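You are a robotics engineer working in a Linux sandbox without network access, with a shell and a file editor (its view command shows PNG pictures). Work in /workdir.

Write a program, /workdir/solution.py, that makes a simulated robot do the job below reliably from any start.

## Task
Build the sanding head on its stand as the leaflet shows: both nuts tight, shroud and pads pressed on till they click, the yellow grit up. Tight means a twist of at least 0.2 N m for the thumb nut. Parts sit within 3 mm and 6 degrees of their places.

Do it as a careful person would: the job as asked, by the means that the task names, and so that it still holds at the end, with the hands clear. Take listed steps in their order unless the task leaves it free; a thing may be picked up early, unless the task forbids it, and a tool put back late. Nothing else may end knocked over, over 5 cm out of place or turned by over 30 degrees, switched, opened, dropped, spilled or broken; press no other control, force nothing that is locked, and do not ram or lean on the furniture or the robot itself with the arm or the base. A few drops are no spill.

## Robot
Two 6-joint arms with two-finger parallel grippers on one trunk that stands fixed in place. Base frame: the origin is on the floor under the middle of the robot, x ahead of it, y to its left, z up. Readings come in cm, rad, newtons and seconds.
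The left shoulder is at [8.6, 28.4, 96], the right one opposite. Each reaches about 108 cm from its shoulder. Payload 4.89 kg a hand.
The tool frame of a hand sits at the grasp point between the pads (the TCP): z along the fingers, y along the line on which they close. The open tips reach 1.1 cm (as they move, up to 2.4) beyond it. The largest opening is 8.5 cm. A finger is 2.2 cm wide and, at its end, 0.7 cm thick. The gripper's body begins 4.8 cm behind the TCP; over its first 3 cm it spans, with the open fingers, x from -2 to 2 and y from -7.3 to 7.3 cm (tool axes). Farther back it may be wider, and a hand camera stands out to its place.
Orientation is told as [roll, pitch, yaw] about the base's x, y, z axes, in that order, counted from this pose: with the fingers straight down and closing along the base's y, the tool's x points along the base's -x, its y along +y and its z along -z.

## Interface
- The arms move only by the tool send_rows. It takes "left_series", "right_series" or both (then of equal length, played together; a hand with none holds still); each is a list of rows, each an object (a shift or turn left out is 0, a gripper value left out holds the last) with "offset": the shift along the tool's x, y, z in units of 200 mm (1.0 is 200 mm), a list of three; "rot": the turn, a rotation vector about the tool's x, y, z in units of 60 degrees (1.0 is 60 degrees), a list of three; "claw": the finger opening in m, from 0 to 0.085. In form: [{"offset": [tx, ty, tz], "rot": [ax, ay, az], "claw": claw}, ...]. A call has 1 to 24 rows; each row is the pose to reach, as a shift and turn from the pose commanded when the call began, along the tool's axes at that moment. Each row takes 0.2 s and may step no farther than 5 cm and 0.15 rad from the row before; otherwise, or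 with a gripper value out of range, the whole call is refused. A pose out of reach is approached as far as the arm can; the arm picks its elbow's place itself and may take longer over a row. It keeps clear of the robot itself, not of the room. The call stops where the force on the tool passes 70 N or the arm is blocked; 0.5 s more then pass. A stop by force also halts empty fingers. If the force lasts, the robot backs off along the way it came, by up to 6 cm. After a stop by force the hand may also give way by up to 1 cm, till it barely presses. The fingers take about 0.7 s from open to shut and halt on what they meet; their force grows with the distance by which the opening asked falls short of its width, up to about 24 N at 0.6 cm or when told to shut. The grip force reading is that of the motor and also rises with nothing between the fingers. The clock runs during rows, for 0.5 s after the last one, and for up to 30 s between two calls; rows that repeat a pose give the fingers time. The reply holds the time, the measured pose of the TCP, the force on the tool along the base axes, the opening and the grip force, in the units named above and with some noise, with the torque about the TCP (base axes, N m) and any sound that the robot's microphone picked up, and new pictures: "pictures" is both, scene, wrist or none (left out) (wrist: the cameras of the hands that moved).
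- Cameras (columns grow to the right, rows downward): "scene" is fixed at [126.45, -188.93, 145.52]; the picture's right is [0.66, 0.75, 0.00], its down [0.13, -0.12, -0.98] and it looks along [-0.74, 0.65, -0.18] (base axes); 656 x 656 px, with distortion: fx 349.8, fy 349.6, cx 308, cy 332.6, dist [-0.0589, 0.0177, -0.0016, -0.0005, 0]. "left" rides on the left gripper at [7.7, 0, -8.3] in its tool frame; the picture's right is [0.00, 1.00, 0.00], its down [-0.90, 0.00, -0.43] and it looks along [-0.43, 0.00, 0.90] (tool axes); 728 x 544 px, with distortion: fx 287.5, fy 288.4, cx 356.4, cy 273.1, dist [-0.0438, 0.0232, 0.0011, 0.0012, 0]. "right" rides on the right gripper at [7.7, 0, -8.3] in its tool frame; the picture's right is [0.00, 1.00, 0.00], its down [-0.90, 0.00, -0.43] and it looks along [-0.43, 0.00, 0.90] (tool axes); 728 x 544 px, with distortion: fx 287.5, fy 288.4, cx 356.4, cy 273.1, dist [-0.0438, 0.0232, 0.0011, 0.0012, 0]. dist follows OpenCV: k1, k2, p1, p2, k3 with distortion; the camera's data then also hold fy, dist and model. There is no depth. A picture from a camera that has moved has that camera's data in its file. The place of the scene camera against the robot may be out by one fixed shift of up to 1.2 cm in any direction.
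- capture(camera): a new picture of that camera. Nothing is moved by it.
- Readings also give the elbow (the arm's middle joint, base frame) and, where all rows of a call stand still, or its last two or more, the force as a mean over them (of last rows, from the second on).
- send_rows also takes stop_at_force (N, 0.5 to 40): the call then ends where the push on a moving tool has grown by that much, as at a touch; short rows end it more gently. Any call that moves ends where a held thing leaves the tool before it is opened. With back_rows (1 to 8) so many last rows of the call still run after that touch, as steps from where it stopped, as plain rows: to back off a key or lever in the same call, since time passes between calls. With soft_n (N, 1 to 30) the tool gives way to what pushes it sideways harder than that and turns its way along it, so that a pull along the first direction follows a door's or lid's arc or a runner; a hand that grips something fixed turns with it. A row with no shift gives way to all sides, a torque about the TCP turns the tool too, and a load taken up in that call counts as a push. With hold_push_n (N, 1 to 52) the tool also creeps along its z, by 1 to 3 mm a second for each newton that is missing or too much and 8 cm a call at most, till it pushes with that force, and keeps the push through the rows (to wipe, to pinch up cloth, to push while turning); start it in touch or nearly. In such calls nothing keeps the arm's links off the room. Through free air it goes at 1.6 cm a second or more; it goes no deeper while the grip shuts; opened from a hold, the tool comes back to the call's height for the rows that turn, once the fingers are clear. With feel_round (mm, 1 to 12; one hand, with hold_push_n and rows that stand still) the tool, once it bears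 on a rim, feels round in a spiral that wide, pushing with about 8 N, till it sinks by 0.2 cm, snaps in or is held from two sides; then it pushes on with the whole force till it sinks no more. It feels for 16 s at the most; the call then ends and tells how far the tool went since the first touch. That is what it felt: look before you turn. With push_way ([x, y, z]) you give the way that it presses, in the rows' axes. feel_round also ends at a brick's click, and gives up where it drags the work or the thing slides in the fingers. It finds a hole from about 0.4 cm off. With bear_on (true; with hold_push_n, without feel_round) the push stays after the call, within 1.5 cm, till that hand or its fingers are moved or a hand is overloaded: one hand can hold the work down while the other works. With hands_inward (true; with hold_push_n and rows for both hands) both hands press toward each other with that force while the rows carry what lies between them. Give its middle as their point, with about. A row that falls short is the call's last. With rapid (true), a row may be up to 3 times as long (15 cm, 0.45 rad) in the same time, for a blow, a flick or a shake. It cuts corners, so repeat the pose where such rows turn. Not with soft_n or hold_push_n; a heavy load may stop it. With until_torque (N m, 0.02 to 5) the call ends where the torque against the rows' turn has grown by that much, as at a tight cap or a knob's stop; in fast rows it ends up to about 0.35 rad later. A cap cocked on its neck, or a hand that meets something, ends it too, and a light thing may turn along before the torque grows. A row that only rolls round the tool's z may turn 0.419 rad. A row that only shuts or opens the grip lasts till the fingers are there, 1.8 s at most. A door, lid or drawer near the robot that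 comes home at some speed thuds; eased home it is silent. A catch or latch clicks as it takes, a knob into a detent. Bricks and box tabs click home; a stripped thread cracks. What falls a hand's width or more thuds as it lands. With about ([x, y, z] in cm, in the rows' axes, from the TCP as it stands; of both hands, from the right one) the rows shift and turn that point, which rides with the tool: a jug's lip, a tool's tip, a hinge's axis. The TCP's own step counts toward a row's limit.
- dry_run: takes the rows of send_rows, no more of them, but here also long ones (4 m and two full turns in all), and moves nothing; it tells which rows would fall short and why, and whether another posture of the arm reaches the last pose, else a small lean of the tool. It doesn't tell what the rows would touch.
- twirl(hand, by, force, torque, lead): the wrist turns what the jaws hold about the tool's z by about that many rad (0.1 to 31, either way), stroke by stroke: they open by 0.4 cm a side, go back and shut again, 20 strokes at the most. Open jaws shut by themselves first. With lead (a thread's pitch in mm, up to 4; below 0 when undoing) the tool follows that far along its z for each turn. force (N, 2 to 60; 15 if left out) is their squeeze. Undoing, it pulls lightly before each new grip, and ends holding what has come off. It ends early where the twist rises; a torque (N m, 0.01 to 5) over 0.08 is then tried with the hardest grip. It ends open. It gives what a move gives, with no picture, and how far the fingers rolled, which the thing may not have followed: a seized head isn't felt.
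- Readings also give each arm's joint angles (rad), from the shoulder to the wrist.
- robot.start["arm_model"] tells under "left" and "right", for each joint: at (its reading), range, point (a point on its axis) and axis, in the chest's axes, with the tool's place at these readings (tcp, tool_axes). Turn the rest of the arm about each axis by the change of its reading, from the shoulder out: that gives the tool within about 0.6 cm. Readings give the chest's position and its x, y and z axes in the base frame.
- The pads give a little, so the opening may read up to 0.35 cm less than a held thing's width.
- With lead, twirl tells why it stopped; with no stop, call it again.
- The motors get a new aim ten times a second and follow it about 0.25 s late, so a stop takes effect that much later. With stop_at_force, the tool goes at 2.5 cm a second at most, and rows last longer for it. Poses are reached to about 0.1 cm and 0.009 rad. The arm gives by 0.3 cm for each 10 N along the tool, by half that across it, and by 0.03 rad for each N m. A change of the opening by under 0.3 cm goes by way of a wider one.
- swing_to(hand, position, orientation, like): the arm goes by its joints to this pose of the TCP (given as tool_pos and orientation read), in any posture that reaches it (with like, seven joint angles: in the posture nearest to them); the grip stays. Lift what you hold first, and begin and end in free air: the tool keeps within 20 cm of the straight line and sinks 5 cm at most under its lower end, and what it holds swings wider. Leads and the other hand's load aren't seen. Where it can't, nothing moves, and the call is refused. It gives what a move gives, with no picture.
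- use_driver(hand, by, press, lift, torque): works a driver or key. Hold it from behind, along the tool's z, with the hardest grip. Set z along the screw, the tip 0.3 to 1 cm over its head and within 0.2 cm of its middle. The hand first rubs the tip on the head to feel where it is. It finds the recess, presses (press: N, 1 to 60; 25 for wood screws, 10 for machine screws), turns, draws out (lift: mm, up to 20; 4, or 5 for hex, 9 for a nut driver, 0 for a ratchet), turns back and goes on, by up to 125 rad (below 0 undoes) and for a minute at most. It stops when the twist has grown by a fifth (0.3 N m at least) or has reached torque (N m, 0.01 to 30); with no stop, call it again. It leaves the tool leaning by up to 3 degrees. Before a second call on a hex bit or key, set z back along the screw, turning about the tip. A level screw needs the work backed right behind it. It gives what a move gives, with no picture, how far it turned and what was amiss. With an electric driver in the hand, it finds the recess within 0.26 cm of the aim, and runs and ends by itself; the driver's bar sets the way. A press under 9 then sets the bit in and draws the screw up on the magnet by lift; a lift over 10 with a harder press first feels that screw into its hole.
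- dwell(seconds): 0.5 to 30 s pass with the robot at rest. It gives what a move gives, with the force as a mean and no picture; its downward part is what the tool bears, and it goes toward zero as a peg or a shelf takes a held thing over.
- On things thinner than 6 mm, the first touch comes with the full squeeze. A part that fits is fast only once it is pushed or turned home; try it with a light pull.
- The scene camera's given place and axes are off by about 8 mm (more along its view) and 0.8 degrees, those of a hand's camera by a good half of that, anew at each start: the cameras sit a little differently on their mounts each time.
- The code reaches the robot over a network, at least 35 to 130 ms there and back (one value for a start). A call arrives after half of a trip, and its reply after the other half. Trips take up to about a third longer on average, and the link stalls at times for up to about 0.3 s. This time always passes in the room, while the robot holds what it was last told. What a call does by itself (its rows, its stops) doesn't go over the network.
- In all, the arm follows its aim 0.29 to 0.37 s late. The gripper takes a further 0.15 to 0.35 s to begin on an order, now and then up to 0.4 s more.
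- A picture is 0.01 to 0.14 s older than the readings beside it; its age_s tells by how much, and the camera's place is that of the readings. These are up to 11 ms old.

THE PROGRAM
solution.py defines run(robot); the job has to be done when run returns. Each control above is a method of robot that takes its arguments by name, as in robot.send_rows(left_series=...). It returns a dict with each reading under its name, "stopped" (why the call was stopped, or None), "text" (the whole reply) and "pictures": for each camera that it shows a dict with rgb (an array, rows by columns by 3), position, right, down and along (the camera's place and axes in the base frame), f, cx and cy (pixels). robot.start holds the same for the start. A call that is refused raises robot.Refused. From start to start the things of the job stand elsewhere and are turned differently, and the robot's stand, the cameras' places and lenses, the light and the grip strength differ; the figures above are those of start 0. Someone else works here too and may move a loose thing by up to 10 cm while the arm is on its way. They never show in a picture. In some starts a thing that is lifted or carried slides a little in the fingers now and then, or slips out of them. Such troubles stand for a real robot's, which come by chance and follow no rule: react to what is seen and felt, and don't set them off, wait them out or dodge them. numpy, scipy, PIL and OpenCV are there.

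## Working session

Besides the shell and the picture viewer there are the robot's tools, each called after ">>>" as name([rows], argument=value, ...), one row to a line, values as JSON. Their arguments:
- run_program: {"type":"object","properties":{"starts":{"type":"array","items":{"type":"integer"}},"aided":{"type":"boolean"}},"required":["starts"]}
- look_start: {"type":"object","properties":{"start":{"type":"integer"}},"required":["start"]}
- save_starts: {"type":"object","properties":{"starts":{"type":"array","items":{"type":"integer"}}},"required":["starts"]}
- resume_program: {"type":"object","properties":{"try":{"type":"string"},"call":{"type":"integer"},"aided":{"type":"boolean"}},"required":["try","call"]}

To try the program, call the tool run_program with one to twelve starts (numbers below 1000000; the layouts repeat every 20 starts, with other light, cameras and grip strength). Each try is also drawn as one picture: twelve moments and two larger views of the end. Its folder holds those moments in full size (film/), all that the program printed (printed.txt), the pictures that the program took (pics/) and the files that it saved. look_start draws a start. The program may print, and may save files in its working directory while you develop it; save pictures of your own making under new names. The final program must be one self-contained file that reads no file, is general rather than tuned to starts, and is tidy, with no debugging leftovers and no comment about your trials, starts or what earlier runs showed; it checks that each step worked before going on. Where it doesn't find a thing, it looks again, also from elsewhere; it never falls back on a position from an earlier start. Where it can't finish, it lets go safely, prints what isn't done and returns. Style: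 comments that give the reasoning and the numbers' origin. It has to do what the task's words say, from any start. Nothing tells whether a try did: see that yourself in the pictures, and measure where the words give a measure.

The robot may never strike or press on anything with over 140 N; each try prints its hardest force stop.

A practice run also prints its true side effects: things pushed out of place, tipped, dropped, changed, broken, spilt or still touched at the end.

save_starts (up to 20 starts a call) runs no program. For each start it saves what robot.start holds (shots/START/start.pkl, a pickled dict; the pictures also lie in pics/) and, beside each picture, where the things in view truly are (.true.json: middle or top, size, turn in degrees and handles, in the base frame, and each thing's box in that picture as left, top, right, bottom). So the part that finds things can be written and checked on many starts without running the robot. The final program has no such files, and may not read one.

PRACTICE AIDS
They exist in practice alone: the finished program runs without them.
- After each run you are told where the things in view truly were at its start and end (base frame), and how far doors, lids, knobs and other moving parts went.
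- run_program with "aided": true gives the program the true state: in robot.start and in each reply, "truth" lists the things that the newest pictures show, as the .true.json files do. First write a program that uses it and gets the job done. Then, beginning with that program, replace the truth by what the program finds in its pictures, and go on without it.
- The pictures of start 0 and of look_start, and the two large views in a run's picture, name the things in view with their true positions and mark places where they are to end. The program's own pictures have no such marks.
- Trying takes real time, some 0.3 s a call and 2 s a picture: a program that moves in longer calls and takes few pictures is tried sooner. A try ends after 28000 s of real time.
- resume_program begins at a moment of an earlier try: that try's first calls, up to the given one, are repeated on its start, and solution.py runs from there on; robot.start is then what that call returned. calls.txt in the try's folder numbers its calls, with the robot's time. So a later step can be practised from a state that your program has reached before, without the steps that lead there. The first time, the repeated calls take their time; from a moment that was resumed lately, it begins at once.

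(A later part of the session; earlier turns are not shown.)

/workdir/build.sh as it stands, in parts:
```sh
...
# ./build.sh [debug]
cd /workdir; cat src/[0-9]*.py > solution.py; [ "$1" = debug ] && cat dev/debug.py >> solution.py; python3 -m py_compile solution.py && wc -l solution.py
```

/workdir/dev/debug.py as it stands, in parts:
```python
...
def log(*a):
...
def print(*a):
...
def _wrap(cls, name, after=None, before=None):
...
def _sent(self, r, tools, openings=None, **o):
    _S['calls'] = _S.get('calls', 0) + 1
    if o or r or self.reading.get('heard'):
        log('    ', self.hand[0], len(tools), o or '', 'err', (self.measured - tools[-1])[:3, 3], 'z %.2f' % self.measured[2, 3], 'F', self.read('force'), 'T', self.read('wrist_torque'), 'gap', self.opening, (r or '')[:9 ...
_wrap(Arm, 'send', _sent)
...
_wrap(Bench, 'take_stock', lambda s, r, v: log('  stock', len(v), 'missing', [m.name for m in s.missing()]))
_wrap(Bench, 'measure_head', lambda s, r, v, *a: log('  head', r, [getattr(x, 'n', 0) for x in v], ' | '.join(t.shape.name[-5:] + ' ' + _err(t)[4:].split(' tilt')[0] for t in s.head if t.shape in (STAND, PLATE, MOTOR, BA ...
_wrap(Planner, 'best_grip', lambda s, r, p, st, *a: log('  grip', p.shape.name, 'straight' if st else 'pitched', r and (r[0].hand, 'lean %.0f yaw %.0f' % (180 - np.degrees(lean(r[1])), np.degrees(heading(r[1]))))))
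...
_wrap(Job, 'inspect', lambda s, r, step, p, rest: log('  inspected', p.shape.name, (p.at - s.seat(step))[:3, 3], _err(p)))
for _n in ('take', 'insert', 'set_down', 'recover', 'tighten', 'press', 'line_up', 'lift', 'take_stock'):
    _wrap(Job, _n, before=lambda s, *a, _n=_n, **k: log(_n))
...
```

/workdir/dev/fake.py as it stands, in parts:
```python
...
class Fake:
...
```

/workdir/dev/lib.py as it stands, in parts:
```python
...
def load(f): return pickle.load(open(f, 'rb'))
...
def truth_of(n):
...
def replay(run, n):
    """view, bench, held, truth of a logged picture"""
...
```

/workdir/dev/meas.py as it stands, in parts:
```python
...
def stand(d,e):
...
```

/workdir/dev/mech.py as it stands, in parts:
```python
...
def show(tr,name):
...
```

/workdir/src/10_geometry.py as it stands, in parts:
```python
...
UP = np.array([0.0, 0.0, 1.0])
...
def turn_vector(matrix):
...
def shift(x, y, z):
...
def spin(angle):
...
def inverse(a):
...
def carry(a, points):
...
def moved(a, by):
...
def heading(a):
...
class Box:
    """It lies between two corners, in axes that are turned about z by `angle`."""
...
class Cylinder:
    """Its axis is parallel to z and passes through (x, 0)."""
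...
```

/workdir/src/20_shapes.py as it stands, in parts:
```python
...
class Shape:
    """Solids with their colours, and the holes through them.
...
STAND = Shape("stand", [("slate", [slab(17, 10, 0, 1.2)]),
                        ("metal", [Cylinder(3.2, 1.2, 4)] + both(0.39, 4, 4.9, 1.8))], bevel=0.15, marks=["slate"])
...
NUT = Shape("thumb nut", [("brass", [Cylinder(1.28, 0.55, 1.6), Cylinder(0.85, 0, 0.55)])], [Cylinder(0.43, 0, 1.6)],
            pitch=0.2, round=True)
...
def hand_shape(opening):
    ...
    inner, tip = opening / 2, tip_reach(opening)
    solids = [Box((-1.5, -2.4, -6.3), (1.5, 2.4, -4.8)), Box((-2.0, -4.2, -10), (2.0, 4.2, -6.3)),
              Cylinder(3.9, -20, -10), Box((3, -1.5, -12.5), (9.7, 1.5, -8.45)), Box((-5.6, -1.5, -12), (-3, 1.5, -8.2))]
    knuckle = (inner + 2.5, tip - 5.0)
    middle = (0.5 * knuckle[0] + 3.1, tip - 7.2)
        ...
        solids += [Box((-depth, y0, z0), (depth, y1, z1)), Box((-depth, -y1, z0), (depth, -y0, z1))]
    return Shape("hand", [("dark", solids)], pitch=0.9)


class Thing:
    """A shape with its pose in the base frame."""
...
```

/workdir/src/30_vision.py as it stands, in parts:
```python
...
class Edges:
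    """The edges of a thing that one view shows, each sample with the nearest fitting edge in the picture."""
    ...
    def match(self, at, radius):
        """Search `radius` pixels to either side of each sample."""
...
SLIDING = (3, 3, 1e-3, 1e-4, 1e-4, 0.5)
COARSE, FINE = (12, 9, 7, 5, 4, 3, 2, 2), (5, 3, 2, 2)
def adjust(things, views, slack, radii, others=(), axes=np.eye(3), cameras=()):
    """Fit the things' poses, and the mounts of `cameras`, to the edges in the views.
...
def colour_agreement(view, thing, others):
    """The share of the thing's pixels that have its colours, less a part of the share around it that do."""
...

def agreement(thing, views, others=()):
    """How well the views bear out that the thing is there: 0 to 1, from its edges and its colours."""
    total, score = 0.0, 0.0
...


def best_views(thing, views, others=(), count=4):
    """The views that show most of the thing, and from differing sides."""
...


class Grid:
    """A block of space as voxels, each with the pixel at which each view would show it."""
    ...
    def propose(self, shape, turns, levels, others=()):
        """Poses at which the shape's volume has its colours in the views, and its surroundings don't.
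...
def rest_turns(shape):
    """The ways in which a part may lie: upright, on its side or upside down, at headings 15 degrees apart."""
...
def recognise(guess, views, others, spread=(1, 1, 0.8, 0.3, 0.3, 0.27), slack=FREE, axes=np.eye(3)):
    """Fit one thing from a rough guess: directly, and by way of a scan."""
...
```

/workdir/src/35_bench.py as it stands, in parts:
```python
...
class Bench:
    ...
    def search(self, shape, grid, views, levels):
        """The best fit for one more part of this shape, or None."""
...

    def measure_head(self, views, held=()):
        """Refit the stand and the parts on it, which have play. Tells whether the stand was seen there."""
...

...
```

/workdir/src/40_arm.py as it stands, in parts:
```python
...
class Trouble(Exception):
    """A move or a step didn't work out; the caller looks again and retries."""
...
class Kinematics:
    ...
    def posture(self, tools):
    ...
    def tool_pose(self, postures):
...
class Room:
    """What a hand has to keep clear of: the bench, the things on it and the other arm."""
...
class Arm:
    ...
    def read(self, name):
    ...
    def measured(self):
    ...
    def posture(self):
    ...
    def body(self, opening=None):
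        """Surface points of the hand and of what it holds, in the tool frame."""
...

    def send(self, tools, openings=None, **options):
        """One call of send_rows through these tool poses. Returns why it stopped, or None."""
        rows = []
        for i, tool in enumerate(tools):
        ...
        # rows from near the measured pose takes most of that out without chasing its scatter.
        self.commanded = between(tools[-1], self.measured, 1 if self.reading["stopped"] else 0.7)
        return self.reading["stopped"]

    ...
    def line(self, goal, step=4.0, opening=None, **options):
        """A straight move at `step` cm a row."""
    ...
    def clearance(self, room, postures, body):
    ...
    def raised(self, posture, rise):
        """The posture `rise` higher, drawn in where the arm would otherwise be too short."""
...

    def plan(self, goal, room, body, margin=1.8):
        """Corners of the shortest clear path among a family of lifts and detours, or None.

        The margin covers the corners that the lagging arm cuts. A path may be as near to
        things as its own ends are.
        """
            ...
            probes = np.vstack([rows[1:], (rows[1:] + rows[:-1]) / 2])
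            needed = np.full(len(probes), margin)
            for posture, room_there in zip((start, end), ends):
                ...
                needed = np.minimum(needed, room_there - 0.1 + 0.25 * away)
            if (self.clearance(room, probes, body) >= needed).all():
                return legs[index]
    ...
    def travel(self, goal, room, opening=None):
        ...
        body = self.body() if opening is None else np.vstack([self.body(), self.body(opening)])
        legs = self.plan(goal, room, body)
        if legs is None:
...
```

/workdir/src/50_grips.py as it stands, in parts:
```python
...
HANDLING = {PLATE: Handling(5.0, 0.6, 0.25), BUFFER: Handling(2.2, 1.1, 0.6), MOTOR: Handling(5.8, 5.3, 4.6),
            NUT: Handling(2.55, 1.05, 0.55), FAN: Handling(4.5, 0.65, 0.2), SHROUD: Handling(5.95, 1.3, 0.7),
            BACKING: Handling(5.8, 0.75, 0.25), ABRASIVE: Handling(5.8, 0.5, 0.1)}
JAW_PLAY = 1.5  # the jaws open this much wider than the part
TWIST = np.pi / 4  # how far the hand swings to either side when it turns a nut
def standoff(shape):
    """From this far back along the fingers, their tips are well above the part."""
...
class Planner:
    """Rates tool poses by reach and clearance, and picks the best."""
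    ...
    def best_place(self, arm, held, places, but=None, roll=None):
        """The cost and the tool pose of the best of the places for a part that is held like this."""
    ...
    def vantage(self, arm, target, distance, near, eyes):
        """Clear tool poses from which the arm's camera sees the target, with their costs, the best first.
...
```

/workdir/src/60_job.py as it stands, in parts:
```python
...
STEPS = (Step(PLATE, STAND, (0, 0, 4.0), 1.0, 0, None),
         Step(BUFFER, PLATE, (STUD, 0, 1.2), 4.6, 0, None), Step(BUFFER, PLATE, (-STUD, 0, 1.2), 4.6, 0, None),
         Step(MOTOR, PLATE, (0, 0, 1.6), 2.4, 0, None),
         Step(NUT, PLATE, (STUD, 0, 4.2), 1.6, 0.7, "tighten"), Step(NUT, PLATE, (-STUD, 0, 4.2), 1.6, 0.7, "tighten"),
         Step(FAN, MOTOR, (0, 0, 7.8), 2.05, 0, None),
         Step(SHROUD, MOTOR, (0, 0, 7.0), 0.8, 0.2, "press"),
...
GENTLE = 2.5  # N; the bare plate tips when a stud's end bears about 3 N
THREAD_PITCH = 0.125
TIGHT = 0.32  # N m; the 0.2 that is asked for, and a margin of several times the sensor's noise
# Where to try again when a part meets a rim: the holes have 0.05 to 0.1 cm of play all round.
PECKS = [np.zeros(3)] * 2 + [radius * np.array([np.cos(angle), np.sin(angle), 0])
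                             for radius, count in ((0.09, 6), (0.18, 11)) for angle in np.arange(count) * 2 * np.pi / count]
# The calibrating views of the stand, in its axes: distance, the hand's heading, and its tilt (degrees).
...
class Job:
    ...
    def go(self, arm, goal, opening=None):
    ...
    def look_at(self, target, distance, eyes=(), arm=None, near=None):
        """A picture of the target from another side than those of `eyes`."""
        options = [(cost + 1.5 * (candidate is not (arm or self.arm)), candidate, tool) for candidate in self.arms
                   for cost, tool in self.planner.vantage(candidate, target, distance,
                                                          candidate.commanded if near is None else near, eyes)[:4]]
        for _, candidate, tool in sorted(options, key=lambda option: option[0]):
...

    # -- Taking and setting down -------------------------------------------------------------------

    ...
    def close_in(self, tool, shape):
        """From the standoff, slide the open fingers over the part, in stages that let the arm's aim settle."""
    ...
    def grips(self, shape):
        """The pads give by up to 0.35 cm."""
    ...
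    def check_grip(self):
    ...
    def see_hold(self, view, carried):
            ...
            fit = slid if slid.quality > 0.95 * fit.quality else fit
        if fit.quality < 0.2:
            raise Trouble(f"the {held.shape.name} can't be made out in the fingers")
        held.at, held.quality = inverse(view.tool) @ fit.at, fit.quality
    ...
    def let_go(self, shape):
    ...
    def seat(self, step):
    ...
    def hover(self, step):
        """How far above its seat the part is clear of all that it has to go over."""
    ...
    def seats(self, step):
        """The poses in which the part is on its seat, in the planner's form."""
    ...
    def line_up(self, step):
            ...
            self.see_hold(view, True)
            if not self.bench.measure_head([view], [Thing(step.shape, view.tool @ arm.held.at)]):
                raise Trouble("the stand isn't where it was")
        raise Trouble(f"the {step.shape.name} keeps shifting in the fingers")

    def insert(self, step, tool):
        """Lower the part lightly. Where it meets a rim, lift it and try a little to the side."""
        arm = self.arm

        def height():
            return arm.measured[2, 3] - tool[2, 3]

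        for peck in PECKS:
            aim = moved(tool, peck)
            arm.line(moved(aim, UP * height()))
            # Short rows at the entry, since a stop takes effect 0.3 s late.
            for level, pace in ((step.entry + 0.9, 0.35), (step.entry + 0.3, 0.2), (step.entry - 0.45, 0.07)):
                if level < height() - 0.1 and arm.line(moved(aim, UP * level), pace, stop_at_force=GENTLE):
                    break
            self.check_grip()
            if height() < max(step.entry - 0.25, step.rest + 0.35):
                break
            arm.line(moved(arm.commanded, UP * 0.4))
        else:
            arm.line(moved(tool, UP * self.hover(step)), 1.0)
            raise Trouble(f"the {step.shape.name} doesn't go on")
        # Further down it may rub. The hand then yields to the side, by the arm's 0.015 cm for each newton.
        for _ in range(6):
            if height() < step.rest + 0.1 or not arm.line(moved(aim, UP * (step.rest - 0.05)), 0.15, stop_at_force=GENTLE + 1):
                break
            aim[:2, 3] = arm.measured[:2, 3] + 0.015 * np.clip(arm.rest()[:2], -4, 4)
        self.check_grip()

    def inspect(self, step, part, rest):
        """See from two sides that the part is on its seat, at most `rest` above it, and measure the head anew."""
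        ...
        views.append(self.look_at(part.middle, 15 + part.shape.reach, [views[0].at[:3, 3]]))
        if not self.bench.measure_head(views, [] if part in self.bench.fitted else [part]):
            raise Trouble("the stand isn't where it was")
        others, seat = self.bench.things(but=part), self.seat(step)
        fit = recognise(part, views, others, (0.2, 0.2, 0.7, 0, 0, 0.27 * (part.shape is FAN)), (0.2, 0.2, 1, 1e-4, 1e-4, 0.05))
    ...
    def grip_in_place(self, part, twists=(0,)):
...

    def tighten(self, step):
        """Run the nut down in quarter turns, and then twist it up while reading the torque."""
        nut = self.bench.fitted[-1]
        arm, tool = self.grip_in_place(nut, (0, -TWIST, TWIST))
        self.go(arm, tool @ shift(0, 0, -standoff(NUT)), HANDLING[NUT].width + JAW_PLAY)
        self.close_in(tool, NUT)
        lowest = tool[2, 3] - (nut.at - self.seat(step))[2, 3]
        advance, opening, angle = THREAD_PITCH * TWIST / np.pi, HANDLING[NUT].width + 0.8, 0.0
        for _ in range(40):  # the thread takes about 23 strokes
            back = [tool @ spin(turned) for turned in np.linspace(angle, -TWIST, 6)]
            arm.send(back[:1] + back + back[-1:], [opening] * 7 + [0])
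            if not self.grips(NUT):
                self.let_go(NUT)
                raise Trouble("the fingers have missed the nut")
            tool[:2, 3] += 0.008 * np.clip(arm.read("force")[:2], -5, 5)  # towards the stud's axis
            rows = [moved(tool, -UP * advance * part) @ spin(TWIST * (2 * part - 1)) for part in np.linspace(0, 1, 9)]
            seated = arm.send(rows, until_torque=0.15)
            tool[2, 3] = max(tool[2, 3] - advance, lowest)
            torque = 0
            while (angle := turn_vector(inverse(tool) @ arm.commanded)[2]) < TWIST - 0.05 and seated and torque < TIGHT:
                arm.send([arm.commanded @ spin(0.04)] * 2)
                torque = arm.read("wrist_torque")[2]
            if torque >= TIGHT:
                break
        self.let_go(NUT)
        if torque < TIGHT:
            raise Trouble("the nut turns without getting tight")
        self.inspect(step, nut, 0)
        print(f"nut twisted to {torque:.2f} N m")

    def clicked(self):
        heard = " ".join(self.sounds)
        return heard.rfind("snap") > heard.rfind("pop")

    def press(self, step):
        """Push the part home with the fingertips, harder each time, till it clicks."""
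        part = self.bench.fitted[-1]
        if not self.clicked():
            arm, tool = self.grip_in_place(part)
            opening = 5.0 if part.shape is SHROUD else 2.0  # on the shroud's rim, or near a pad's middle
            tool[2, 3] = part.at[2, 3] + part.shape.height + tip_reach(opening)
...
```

View /workdir/pics/g.png

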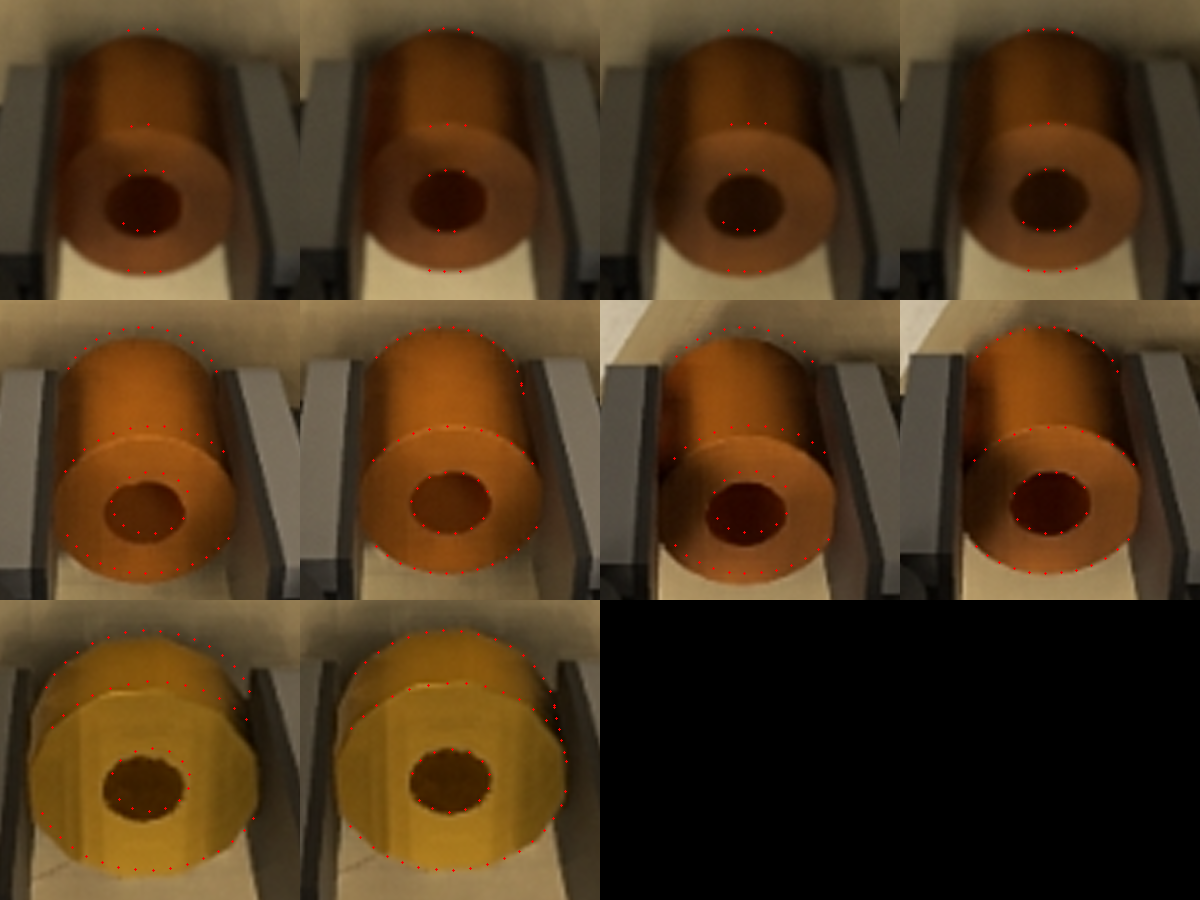

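```bash
cd /workdir; cat dev/t_cal.py; cat dev/par.sh; cat dev/fake.py | head -60
```

```text
exec(open('/workdir/dev/lib.py').read())
def dataset(d):
    n=int(d.split('start')[-1]); st=load(f'/workdir/shots/{n%20}/start.pkl'); cams=cameras_of(st); V0=start_views(st,cams)
    raw=[load(f) for f in sorted(glob.glob(d+'/v*.pkl'))]
    return n,cams,V0,[View(cams[v['hand']],v['pic'],v['gap']) for v in raw]
DS=[d for d in sorted(glob.glob('/workdir/runs/01[01]_start*'),key=lambda d:int(d.split('start')[-1])) if not d.endswith(('010_start3','010_start19'))]
if __name__=='__main__':
  for d in DS:
    n,cams,V0,V=dataset(d); T=true_thing([t for t in truth_of(n) if t['name']=='wrist stand'][0]); t0=time.time()
    s=Thing(STAND,moved(T.at,np.random.default_rng(n).uniform(-.8,.8,3)))
    far=[v for v in V if np.linalg.norm(v.at[:3,3]-s.middle)>33]+V0
    s,=adjust([s],far,(3,3,3,1e-4,1e-4,.5),COARSE,cameras=list(cams.values()))
    s,=adjust([s],V+V0,(3,3,3,1e-4,1e-4,.5),(14,12,10,8,6,5,4,3,3,2,2,2),cameras=list(cams.values()))
    each=np.array([adjust([s],[v],SLIDING,FINE)[0].at[:2,3]-s.at[:2,3] for v in V])
    print(n,'%.1fs'%(time.time()-t0),s.at[:3,3]-T.at[:3,3],'%.2f'%np.degrees(heading(s.at)-heading(T.at)),'agree %.2f min %.2f'%(agreement(s,V),min(agreement(s,[v]) for v in V)),'single',np.abs(each).max().round(3),cams['left'].correction,cams['right'].correction)
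    pickle.dump((s.at,{h:c.correction for h,c in cams.items()}),open(f'/tmp/w/cal{n}.pkl','wb'))
export OMP_NUM_THREADS=1 OPENBLAS_NUM_THREADS=1; python3 $1 0 1 2 3 4 8 9 > /tmp/w/a.txt 2>&1 & python3 $1 10 14 15 16 17 18 19 > /tmp/w/b.txt 2>&1; wait; cat /tmp/w/a.txt /tmp/w/b.txt
# kinematic stand-in for the robot: follows rows exactly, no pictures
exec(open('/workdir/dev/lib.py').read())
class Fake:
    class Refused(Exception): pass
    def __init__(s, n):
        s.start = load(f'/workdir/shots/{n}/start.pkl'); s.r = dict(s.start); s.r['stopped'] = None
        s.start['truth'] = json.load(open(f'/workdir/shots/{n}/pics/000_left.true.json'))['things']
    def send_rows(s, **kw):
        for h in HANDS:
            rows = kw.get(h + '_series')
            if not rows: continue
            P = pose(Rotation.from_euler('xyz', s.r[h + '_orientation']).as_matrix() @ FINGERS_DOWN, s.r[h + '_tool_pos']); last = P
            for row in rows:
                Q = P @ pose(turn(np.array(row['rot']) * np.pi / 3), np.array(row['offset']) * 20)
                d, a = gap_between(last, Q); assert d <= 5 and a <= .15, (d, a); last = Q
            s.r = dict(s.r); s.r[h + '_tool_pos'] = Q[:3, 3]; s.r[h + '_orientation'] = Rotation.from_matrix(Q[:3, :3] @ FINGERS_DOWN).as_euler('xyz'); s.r['clock'] += .2 * len(rows) + .6
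        return s.r
    def capture(s, camera): return {'pictures': {camera: None}}
```

```bash
cd /workdir; mkdir -p /tmp/w; python3 - <<'EOF'
import re
p='src/20_shapes.py'; s=open(p).read()
s=s.replace('''    solids = [Box((-1.5, -2.4, -6.3), (1.5, 2.4, -4.8)), Box((-2.0, -4.2, -10), (2.0, 4.2, -6.3)),
              Cylinder(3.9, -20, -10), Box((3, -1.5, -12.5), (9.7, 1.5, -8.45)), Box((-5.6, -1.5, -12), (-3, 1.5, -8.2))]
''','''    solids = [Box((-1.5, -2.4, -6.3), (1.5, 2.4, -4.8)), Box((-2.0, -4.2, -10), (2.0, 4.2, -6.3))]
    unseen = [Cylinder(3.9, -20, -10), Box((3, -1.5, -12.5), (9.7, 1.5, -8.45)), Box((-5.6, -1.5, -12), (-3, 1.5, -8.2))]
''').replace('return Shape("hand", [("dark", solids)], pitch=0.9)','return Shape("hand", [("dark", solids)], pitch=0.9, hull=solids + unseen)')
open(p,'w').write(s)
EOF
time python3 dev/t_cal.py
cat > /tmp/a.py <<'EOF'
exec(open('/workdir/dev/fake.py').read())
v,B,h,tr=replay('012_start6',72)
job=Job(Fake(6)); job.bench=B; B.board.at=B.stand.at; job.planner=Planner(B,job.arms); job.floor=2.5
arm=job.arms[0]; arm.commanded=moved(v.tool,UP*3.05); arm.held=Thing(NUT,inverse(v.tool)@h.at); arm.reading=dict(arm.reading,left_finger_gap=2.6)
job.arms[1].commanded=job.arms[1].home
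step=STEPS[4]
cost,tool=job.planner.best_place(arm,arm.held,job.seats(step)); above=moved(tool,UP*(job.hover(step)-step.rest))
room=job.planner.room(arm,floor=2.5)
print(cost,arm.posture,arm.kinematics.posture(above),arm.clearance(room,np.array([arm.posture,arm.kinematics.posture(above)]),arm.body()))
print(arm.plan(above,room,arm.body()) is None)
print(carry(inverse(B.stand.at),arm.commanded[:3,3]),carry(inverse(B.stand.at),above[:3,3]), np.degrees(heading(arm.commanded)-heading(B.stand.at)),np.degrees(heading(above)-heading(B.stand.at)))
for r in (0,3,6,10,15,21): print(r,[arm.clearance(Room(things=[t],other_arm=room.other_arm),arm.raised(arm.posture,r)[None],arm.body()).round(1) for t in [B.leaflet,*B.head]],[arm.clearance(Room(things=[t],other_arm=room.other_arm),arm.raised(arm.kinematics.posture(above),r)[None],arm.body()).round(1) for t in [B.leaflet,*B.head]])
EOF
python3 /tmp/a.py
```

```text
0 0.6s [-0.085 -0.025 -0.066] 0.04 agree 0.76 min 0.71 single 0.053 [ 0.12   0.019  0.613  0.004 -0.008  0.   ] [ 0.316 -0.047 -0.66   0.001 -0.003 -0.004]
1 0.5s [-0.012  0.045 -0.036] -0.05 agree 0.75 min 0.67 single 0.086 [-0.389  0.444 -0.248  0.001 -0.005  0.002] [-0.151  0.644  0.024  0.004  0.006 -0.002]
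2 0.5s [-0.075 -0.01  -0.066] 0.03 agree 0.76 min 0.69 single 0.062 [ 0.182  0.399 -0.113  0.003  0.005 -0.002] [ 0.093  0.289  1.108 -0.    -0.001 -0.001]
3 0.5s [ 0.012 -0.017 -0.064] 0.05 agree 0.75 min 0.65 single 0.052 [-0.046  0.027  0.223 -0.009  0.004 -0.001] [ 0.005 -0.207  0.649 -0.002 -0.005  0.008]
4 0.5s [ 0.048  0.056 -0.007] -0.01 agree 0.76 min 0.63 single 0.065 [ 0.213  0.069 -0.67   0.008  0.006  0.001] [ 0.014 -0.456  0.398 -0.    -0.006 -0.003]
8 0.5s [ 0.001  0.102 -0.04 ] -0.01 agree 0.75 min 0.63 single 0.062 [ 0.416  0.366 -0.499 -0.007  0.007 -0.   ] [ 0.225  0.32   1.172 -0.002 -0.002 -0.012]
9 0.5s [ 0.01  -0.076 -0.011] 0.10 agree 0.75 min 0.65 single 0.069 [-0.185  0.281  0.196  0.006  0.003 -0.   ] [ 0.155  0.057 -0.006 -0.005  0.006  0.   ]
10 0.6s [-0.067 -0.082 -0.041] 0.05 agree 0.75 min 0.63 single 0.091 [ 0.251 -0.139 -0.773  0.007 -0.007  0.005] [ 0.145  0.322  0.15   0.003 -0.002  0.   ]
14 0.5s [-0.112  0.109 -0.053] 0.00 agree 0.75 min 0.65 single 0.085 [-0.129  0.667 -0.53  -0.014  0.006  0.004] [ 0.308 -0.407 -0.028 -0.005 -0.012  0.002]
15 0.6s [-0.074  0.103 -0.111] -0.00 agree 0.76 min 0.67 single 0.062 [-0.071 -0.266  0.224  0.004  0.     0.001] [-0.188  0.03   0.625  0.006  0.002 -0.001]
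16 0.5s [ 0.009 -0.002 -0.047] 0.06 agree 0.78 min 0.68 single 0.068 [-0.062 -0.057  0.269  0.005  0.002 -0.006] [-0.078  0.313  0.019  0.001 -0.007  0.004]
17 0.5s [ 0.058  0.077 -0.029] 0.00 agree 0.75 min 0.65 single 0.069 [ 0.198  0.514 -0.009  0.003 -0.001 -0.005] [ 0.023  0.31   0.168 -0.005 -0.005 -0.002]
18 0.5s [-0.025  0.061 -0.088] -0.07 agree 0.74 min 0.66 single 0.076 [-0.247 -0.658  0.173 -0.001  0.005 -0.   ] [-0.121  0.648  0.024 -0.006  0.003  0.01 ]
19 0.5s [-0.038  0.062 -0.061] -0.02 agree 0.75 min 0.59 single 0.067 [ 0.227 -0.294 -1.053 -0.001  0.     0.009] [-0.312 -0.021 -0.442 -0.001  0.    -0.008]
0.5889327556059254 [-0.182 54.231  9.392 -0.004 -0.004  0.443] [-0.382 57.443 17.262  0.004 -0.004  2.025] [1.748 1.338]
True
[-0.483 11.317  6.055] [ 6.448  0.119 14.007] -120.15754558368018 -40.96953825271293
0 [array([4.]), array([4.]), array([4.]), array([4.]), array([4.]), array([2.4])] [array([4.]), array([4.]), array([1.4]), array([3.6]), array([4.]), array([1.3])]
3 [array([4.]), array([4.]), array([4.]), array([4.]), array([4.]), array([4.])] [array([4.]), array([4.]), array([4.]), array([4.]), array([4.]), array([2.])]
6 [array([4.]), array([4.]), array([4.]), array([4.]), array([4.]), array([4.])] [array([4.]), array([4.]), array([4.]), array([4.]), array([4.]), array([3.8])]
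10 [array([4.]), array([4.]), array([4.]), array([4.]), array([4.]), array([4.])] [array([4.]), array([4.]), array([4.]), array([4.]), array([4.]), array([4.])]
15 [array([4.]), array([4.]), array([4.]), array([4.]), array([4.]), array([4.])] [array([4.]), array([4.]), array([4.]), array([4.]), array([4.]), array([4.])]
21 [array([4.]), array([4.]), array([4.]), array([4.]), array([4.]), array([4.])] [array([4.]), array([4.]), array([4.]), array([4.]), array([4.]), array([4.])]
real	0m20.458s
user	0m19.559s
sys	0m0.452s
```

```bash
cd /workdir; cat > /tmp/a.py <<'EOF'
exec(open('/workdir/dev/lib.py').read())
for n in (79,80,81,85,89):
    d=load(f'/workdir/runs/012_start6/v{n:03d}.pkl'); print(n,[t for t in d['truth'] if t['name']=='wrist stand'])
for n in range(20): print(n,[(t['centre'],t['yaw']) for t in truth_of(n) if t['name'] in('wrist stand',)],end=' ')
print(set(k for n in range(20) for t in truth_of(n) for k in t))
print(set(t['name'] for n in range(20) for t in truth_of(n)))
EOF
python3 /tmp/a.py
```

```text
79 [{'name': 'wrist stand', 'centre': [59.1, 8.8, 77.7], 'size': [17.0, 10.0, 5.0], 'yaw': -45.0, 'tilt': 0, 'foot_top_z': [75.2, 80.2]}]
80 [{'name': 'wrist stand', 'centre': [57.8, 9.8, 77.7], 'size': [17.0, 10.0, 5.0], 'yaw': -46.0, 'tilt': 0, 'foot_top_z': [75.2, 80.2]}]
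81 [{'name': 'wrist stand', 'centre': [57.8, 9.8, 77.7], 'size': [17.0, 10.0, 5.0], 'yaw': -46.0, 'tilt': 0, 'foot_top_z': [75.2, 80.2]}]
85 [{'name': 'wrist stand', 'centre': [57.8, 9.8, 77.7], 'size': [17.0, 10.0, 5.0], 'yaw': -46.0, 'tilt': 0, 'foot_top_z': [75.2, 80.2]}]
89 [{'name': 'wrist stand', 'centre': [57.8, 9.8, 77.7], 'size': [17.0, 10.0, 5.0], 'yaw': -46.0, 'tilt': 0, 'foot_top_z': [75.2, 80.2]}]
0 [([62.6, 12.4, 77.7], -45.0)] 1 [([76.7, -1.8, 77.7], -45.0)] 2 [([66.1, -5.3, 77.7], -45.0)] 3 [([73.2, 1.8, 77.7], -45.0)] 4 [([66.1, 1.8, 77.7], -45.0)] 5 [([66.1, 15.9, 77.7], -45.0)] 6 [([59.0, 8.8, 77.7], -45.0)] 7 [([62.6, -8.8, 77.7], -45.0)] 8 [([62.6, -1.8, 77.7], -45.0)] 9 [([73.2, 1.8, 77.7], -45.0)] 10 [([62.6, 12.4, 77.7], -45.0)] 11 [([69.7, 5.3, 77.7], -45.0)] 12 [([59.0, 8.8, 77.7], -45.0)] 13 [([69.7, 5.3, 77.7], -45.0)] 14 [([62.6, -1.8, 77.7], -45.0)] 15 [([62.6, 5.3, 77.7], -45.0)] 16 [([69.7, 5.3, 77.7], -45.0)] 17 [([66.1, -5.3, 77.7], -45.0)] 18 [([73.2, 1.8, 77.7], -45.0)] 19 [([48.0, 4.5, 77.7], -90.0)] {'centre', 'foot_top_z', 'box', 'name', 'tilt', 'size', 'yaw'}
{'cup hinge', 'thumb nut', 'sanding head kit board', 'leaflet', 'air motor', 'adapter plate', 'wrist stand', 'backing pad', 'drilled hinge stile', 'door rail', 'dust shroud', 'abrasive pad', 'plain stile', 'dust fan', 'rubber buffer'}
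```

```bash
cd /workdir; cat > /tmp/a.py <<'EOF'
exec(open('/workdir/dev/lib.py').read())
def ea(things,views,others):
    tot=sc=0
    for v in views:
        for t in things:
            e=Edges(v,t,[o for o in [*things,*others] if o is not t])
            if len(e.samples)>3:
                e.match(t.at,2); tot+=e.lengths.sum(); sc+=(np.sqrt(e.trust)*np.exp(-(e.offsets/1.5)**2))@e.lengths
    return sc/(tot+20),tot
rng=np.random.default_rng(0)
for run,ns in (('012_start6',(18,23,38,39,40,44,45,50,51,67,68,69,77,78,79,80,81)),('012_start12',(18,19,20))):
  for n in ns:
    v,B,h,tr=replay(run,n); o=[B.leaflet,*B.loose]+([h] if h else [])
    a=ea(B.head,[v],o); bad=[]
    for k in range(6):
        w=rng.uniform(0,6.3); M=shift(*(np.array([np.cos(w),np.sin(w),0])*rng.uniform(.6,4)))
        bad.append(ea([Thing(t.shape,M@t.at) for t in B.head],[v],o)[0])
    print(run,n,len(B.head),h and h.shape.name,'%.2f len %.0f'%a,'old %.2f'%agreement(B.stand,[v],o+B.fitted),np.round(bad,2))
EOF
python3 /tmp/a.py
```

```text
012_start6 18 1 adapter plate 0.66 len 531 old 0.18 [0.25 0.17 0.03 0.05 0.01 0.17]
012_start6 23 1 adapter plate 0.73 len 515 old 0.24 [0.74 0.1  0.28 0.11 0.11 0.04]
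012_start6 38 1 adapter plate 0.76 len 551 old 0.25 [0.06 0.04 0.09 0.04 0.11 0.06]
012_start6 39 1 None 0.66 len 1132 old 0.24 [0.06 0.08 0.23 0.22 0.13 0.11]
012_start6 40 1 None 0.66 len 1030 old 0.30 [0.14 0.11 0.53 0.39 0.08 0.12]
012_start6 44 2 rubber buffer 0.59 len 1512 old 0.44 [0.19 0.1  0.1  0.16 0.46 0.08]
012_start6 45 2 None 0.80 len 1672 old 0.70 [0.05 0.07 0.08 0.08 0.08 0.15]
012_start6 50 3 rubber buffer 0.78 len 1230 old 0.57 [0.1  0.11 0.24 0.11 0.21 0.19]
012_start6 51 3 None 0.73 len 1254 old 0.55 [0.13 0.26 0.15 0.11 0.09 0.1 ]
012_start6 67 4 air motor 0.83 len 542 old 0.30 [0.15 0.42 0.17 0.24 0.31 0.46]
012_start6 68 4 None 0.60 len 1472 old 0.28 [0.27 0.2  0.14 0.27 0.32 0.14]
012_start6 69 4 None 0.56 len 1265 old 0.35 [0.14 0.15 0.14 0.2  0.24 0.35]
012_start6 77 5 thumb nut 0.65 len 1274 old 0.61 [0.2  0.17 0.14 0.15 0.12 0.15]
012_start6 78 5 None 0.76 len 1390 old 0.69 [0.24 0.49 0.39 0.16 0.22 0.19]
012_start6 79 5 None 0.65 len 2169 old 0.54 [0.25 0.15 0.17 0.25 0.09 0.15]
012_start6 80 6 None 0.21 len 1910 old 0.21 [0.22 0.09 0.15 0.12 0.19 0.14]
012_start6 81 6 None 0.21 len 1458 old 0.19 [0.17 0.13 0.22 0.14 0.18 0.11]
012_start12 18 1 adapter plate 0.77 len 503 old 0.37 [0.09 0.07 0.04 0.1  0.15 0.22]
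012_start12 19 1 None 0.63 len 1095 old 0.29 [0.35 0.1  0.17 0.12 0.35 0.1 ]
012_start12 20 1 None 0.67 len 819 old 0.30 [0.13 0.2  0.13 0.17 0.15 0.08]
```

```bash
cd /workdir; cat > dev/ed.py <<'EOF'
def sub(path, old, new):
    p='/workdir/'+path; s=open(p).read()
    assert s.count(old)==1, (path, s.count(old), old[:60])
    open(p,'w').write(s.replace(old,new))
def between(path, first, last, new):
    """replace from the start of `first` up to (not including) `last`"""
    p='/workdir/'+path; s=open(p).read()
    assert s.count(first)==1, (path, s.count(first), first[:60])
    i=s.index(first); j=s.index(last,i+len(first)) if last else len(s)
    open(p,'w').write(s[:i]+new+s[j:])
V,B,A,G,J,S='src/30_vision.py','src/35_bench.py','src/40_arm.py','src/50_grips.py','src/60_job.py','src/20_shapes.py'
EOF
cat > /tmp/e.py <<'EOF'
exec(open('/workdir/dev/ed.py').read())
between(V,'def agreement(thing, views, others=()):','def best_views','''def edge_support(view, thing, others):
    """How many pixels of the thing's edges the view should show, and how many it does show."""
    edges = Edges(view, thing, others)
    if len(edges.samples) <= 3:
        return 0.0, 0.0
    edges.match(thing.at, 2)
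    return edges.lengths.sum(), np.sqrt(edges.trust) * np.exp(-(edges.offsets / 1.5) ** 2) @ edges.lengths


def agreement(thing, views, others=()):
    """How well the views bear out that the thing is there: 0 to 1, from its edges and its colours."""
    total, score = 0.0, 0.0
    for view in views:
        due, found = edge_support(view, thing, others)
        if due:
            total, score = total + due, score + found * max(colour_agreement(view, thing, others), 0)
    return score / (total + 20)  # a few pixels of edge prove little


''')
between(B,'    def measure_head(self',None,'''    def measure_head(self, views, held=(), motion=np.eye(4)):
        """Refit the stand and the parts on it, which have play. Tells whether the views show them there."""
        others = [self.leaflet, *self.loose, *held]
        fits = adjust([Thing(thing.shape, motion @ thing.at) for thing in self.head], views,
                      (0.1, 0.1, 1e-3, 1e-4, 1e-4, 0.02), FINE, others)
        # The parts shade and hide each other, so only their edges count. By chance, a third are found at most.
        due, found = np.sum([edge_support(view, fit, others + [other for other in fits if other is not fit])
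                             for view in views for fit in fits], axis=0)
        if found < 0.42 * due:
            return False
        for thing, fit in zip(self.head, fits):
            thing.at = fit.at
        return True

    def find_head(self, views, held=()):
        """Search for the stand within 12 cm of where it was, and take it that its parts have gone along."""
        grid = Grid(views, self.stand.at, (-22, -22, -1), (22, 22, 6), 0.6)
        for place in grid.propose(STAND, rest_turns(STAND)[:12], [0])[:3]:
            for guess in place:
                guess.at[2, 3] = self.stand.at[2, 3]
                at = recognise(guess, views, held, (1.5, 1.5, 0, 0, 0, 0.2), SLIDING).at
                at = at if at[:2, 0] @ self.stand.at[:2, 0] > 0 else at @ spin(np.pi)
                if self.measure_head(views, held, at @ inverse(self.stand.at)):
                    return True
        return False
''')
between(A,'    def send(self, tools','        rows = []','''    def send(self, tools, openings=None, bound=False, **options):
        """One call of send_rows through these tool poses. Returns why it stopped, or None.

        `bound` tells that the hand isn't free to reach its aim, since it grips something fitted.
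        """
''')
sub(A,'''        self.commanded = between(tools[-1], self.measured, 1 if self.reading["stopped"] else 0.7)''',
'''        # A bound hand would only wind up its force that way.
        self.commanded = between(tools[-1], self.measured, 1 if self.reading["stopped"] else 0 if bound else 0.7)''')
sub(A,'''    def plan(self, goal, room, body, margin=1.8):''','''    def plan(self, goal, room, body, margin):''')
sub(A,'''        The margin covers the corners that the lagging arm cuts. A path may be as near to
        things as its own ends are.''','''        The margin covers the corners that the lagging arm cuts. Straight above its ends, a path
        may be as near to things as they are.''')
between(A,'            needed = np.full(len(probes), margin)','            if (self.clearance','''            tools, needed = self.kinematics.tool_pose(probes), np.full(len(probes), margin)
            for tool, room_there in zip(self.kinematics.tool_pose(np.array([start, end])), ends):
                swept = (tools - tool) @ [[8, 0], [0, 0], [-8, 0], [1, 1]]  # the camera's way and the TCP's
                needed = np.minimum(needed, room_there - 0.1 + 0.25 * np.linalg.norm(swept[:, :2], axis=1).max(1))
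''')
sub(A,'''legs = self.plan(goal, room, body)''','''legs = self.plan(goal, room, body, 1.8) or self.plan(goal, room, body, 1.0)''')
between(J,'    def insert(self, step, tool):','    def inspect(','''    def insert(self, step, tool):
        """Lower the part lightly. Where it meets a rim or a shoulder, lift it and try a little to the side."""
        arm, aim, ledge = self.arm, tool, np.inf

        def height():
            return arm.measured[2, 3] - tool[2, 3]

        # Short rows at the entry, since a stop takes effect 0.3 s late.
        stages = ((step.entry + 0.9, 0.35), (step.entry + 0.3, 0.2), (step.entry - 0.45, 0.07), (step.rest - 0.05, 0.12))
        while True:
            arm.line(moved(aim, UP * height()), bound=height() < step.entry)
            blocked = any(arm.line(moved(aim, UP * level), pace, bound=level < step.entry, stop_at_force=GENTLE)
                          for level, pace in stages if step.rest - 0.1 < level < height() - 0.1)
            self.check_grip()
            if not blocked or height() < step.rest + 0.3:
                return
            if height() < ledge - 0.3:
                # Once it is on, its play limits the search.
                centre, ledge = aim, height()
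                pecks = list(PECKS if ledge > step.entry - 0.3 else PECKS[1:7])
            if not pecks:
                break
            aim = moved(centre, pecks.pop(0))
            arm.line(moved(arm.commanded, UP * 0.4), bound=True)
        if ledge > step.entry - 0.3:  # one that is well on may yet slide home when it is let go
            arm.line(moved(tool, UP * self.hover(step)), 1.0)
            raise Trouble(f"the {step.shape.name} doesn't go on")

''')
sub(J,'PECKS = [np.zeros(3)] * 2 + [radius * np.array([np.cos(angle), np.sin(angle), 0])\n                             for radius','PECKS = [np.zeros(3)] + [radius * np.array([np.cos(angle), np.sin(angle), 0])\n                         for radius')
between(J,'    def tighten(self, step):','    def clicked(','''    def tighten(self, step):
        """Run the nut down in quarter turns till it is tight.

        The plate merely lies on the stand, so the hand corrects its place only while it is open.
        """
        nut = self.bench.fitted[-1]
        arm, tool = self.grip_in_place(nut, (0, -TWIST, TWIST))
        self.go(arm, tool @ shift(0, 0, -standoff(NUT)), HANDLING[NUT].width + JAW_PLAY)
        self.close_in(tool, NUT)
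        lowest = tool[2, 3] - (nut.at - self.seat(step))[2, 3]
        advance, opening = THREAD_PITCH * TWIST / np.pi, HANDLING[NUT].width + 0.8
        for _ in range(40):  # the thread takes about 23 strokes
            angle = turn_vector(inverse(tool) @ arm.commanded)[2]
            back = [tool @ spin(turned) for turned in np.linspace(angle, -TWIST, 6)]
            arm.send([arm.commanded] + back + back[-1:], opening)
            start = arm.commanded
            rows = [start @ shift(0, 0, advance * part) @ spin(2 * TWIST * part) for part in np.linspace(0, 1, 9)]
            seated = arm.send(rows, 0, bound=True, until_torque=0.25)
            if not self.grips(NUT):
                self.let_go(NUT)
                raise Trouble("the fingers have missed the nut")
            if seated and (torque := self.twist_up()) >= TIGHT:
                break
            tool[:2, 3] += 0.005 * np.clip(arm.read("force")[:2], -4, 4)  # towards the stud's axis
            tool[2, 3] = max(tool[2, 3] - advance, lowest)
        else:
            self.let_go(NUT)
            raise Trouble("the nut turns without getting tight")
        self.let_go(NUT)
        self.inspect(step, nut, 0)
        print(f"nut twisted to {torque:.2f} N m")

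    def twist_up(self):
        """Turn on in steps of a degree, reading the torque at rest, till it is enough or doesn't grow."""
        torque = 0.0
        for steps in range(20):
            self.arm.send([self.arm.commanded @ spin(0.02)] * 2, bound=True)
            torque = self.arm.read("wrist_torque")[2]
            if torque >= TIGHT or steps > 4 and torque < 0.12:
                break
        return torque

''')
sub(J,'''        if fit.quality < 0.2:
            raise Trouble(f"the {held''','''        if fit.quality < 0.2:
            raise Trouble(f"the {held''')
sub(J,'''            if not self.bench.measure_head([view], [Thing(step.shape, view.tool @ arm.held.at)]):
                raise Trouble("the stand isn't where it was")
''','''            if not self.bench.measure_head([view], [Thing(step.shape, view.tool @ arm.held.at)]):
                self.find_head()
''')
sub(J,'''        if not self.bench.measure_head(views, [] if part in self.bench.fitted else [part]):
            raise Trouble("the stand isn't where it was")
''','''        self.bench.measure_head(views, [] if part in self.bench.fitted else [part])
''')
sub(J,'''    # -- Taking and setting down''','''    def find_head(self):
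        """The head isn't where it was: look for it from two sides, well above it."""
        views = [self.look_at(self.bench.stand.middle, 32)]
        views.append(self.look_at(self.bench.stand.middle, 32, [views[0].at[:3, 3]]))
        held = [Thing(self.arm.held.shape, view.tool @ self.arm.held.at) for view in views if self.arm.held]
        if not (self.bench.measure_head(views, held) or self.bench.find_head(views, held)):
            raise Trouble("the stand and its parts aren't to be seen")

    # -- Taking and setting down''')
sub(J,'''for candidate in self.arms
                   for cost''','''
                   for candidate in ([self.arm] if self.arm.held else self.arms) for cost''')
sub(J,"candidate, tool) \n","candidate, tool)\n")
sub(J,'''for cost, tool in self.planner.vantage(candidate, target, distance,
                                                          candidate.commanded if near is None else near, eyes)[:4]]''','''for cost, tool in
                   self.planner.vantage(candidate, target, distance, candidate.commanded if near is None else near, eyes)[:4]]''')
D='dev/debug.py'
sub(D,'''    if o or r or self.reading.get('heard'):
        log('    ', self.hand[0], len(tools), o or '',''','''    if r or self.reading.get('heard') or 'until_torque' in o or (o.get('bound') and len(tools) == 2 and len(o) == 1):
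        log('    ', self.hand[0], len(tools), list(o.values()),''')
sub(D,'''(r or '')[:90].replace('stopped in row', 'STOP').replace('the force on the tool changed by as much as was asked', 'force')''','''(r or '')[:90].replace('stopped in row', 'STOP').replace('the force on the tool changed by as much as was asked', 'force').replace('the torque grew by the amount asked', 'torque').split(';')[0]''')
sub(D,'''for _n in ('take', 'insert',''','''_wrap(Job, 'insert', lambda s, r, step, tool: log('  inserted', step.shape.name, s.arm.hand, 'intool', (inverse(tool) @ s.arm.measured)[:3, 3], 'instand', s.bench.stand.at[:3, :3].T @ (s.arm.measured - tool)[:3, 3]))
for _n in ('find_head', 'take', 'insert',''')
sub(D,"lambda s, r, v, *a: log('  head'","lambda s, r, v, *a, **k: log('  head'")
EOF
python3 /tmp/e.py && ./build.sh debug
```

```text
1924 solution.py
```

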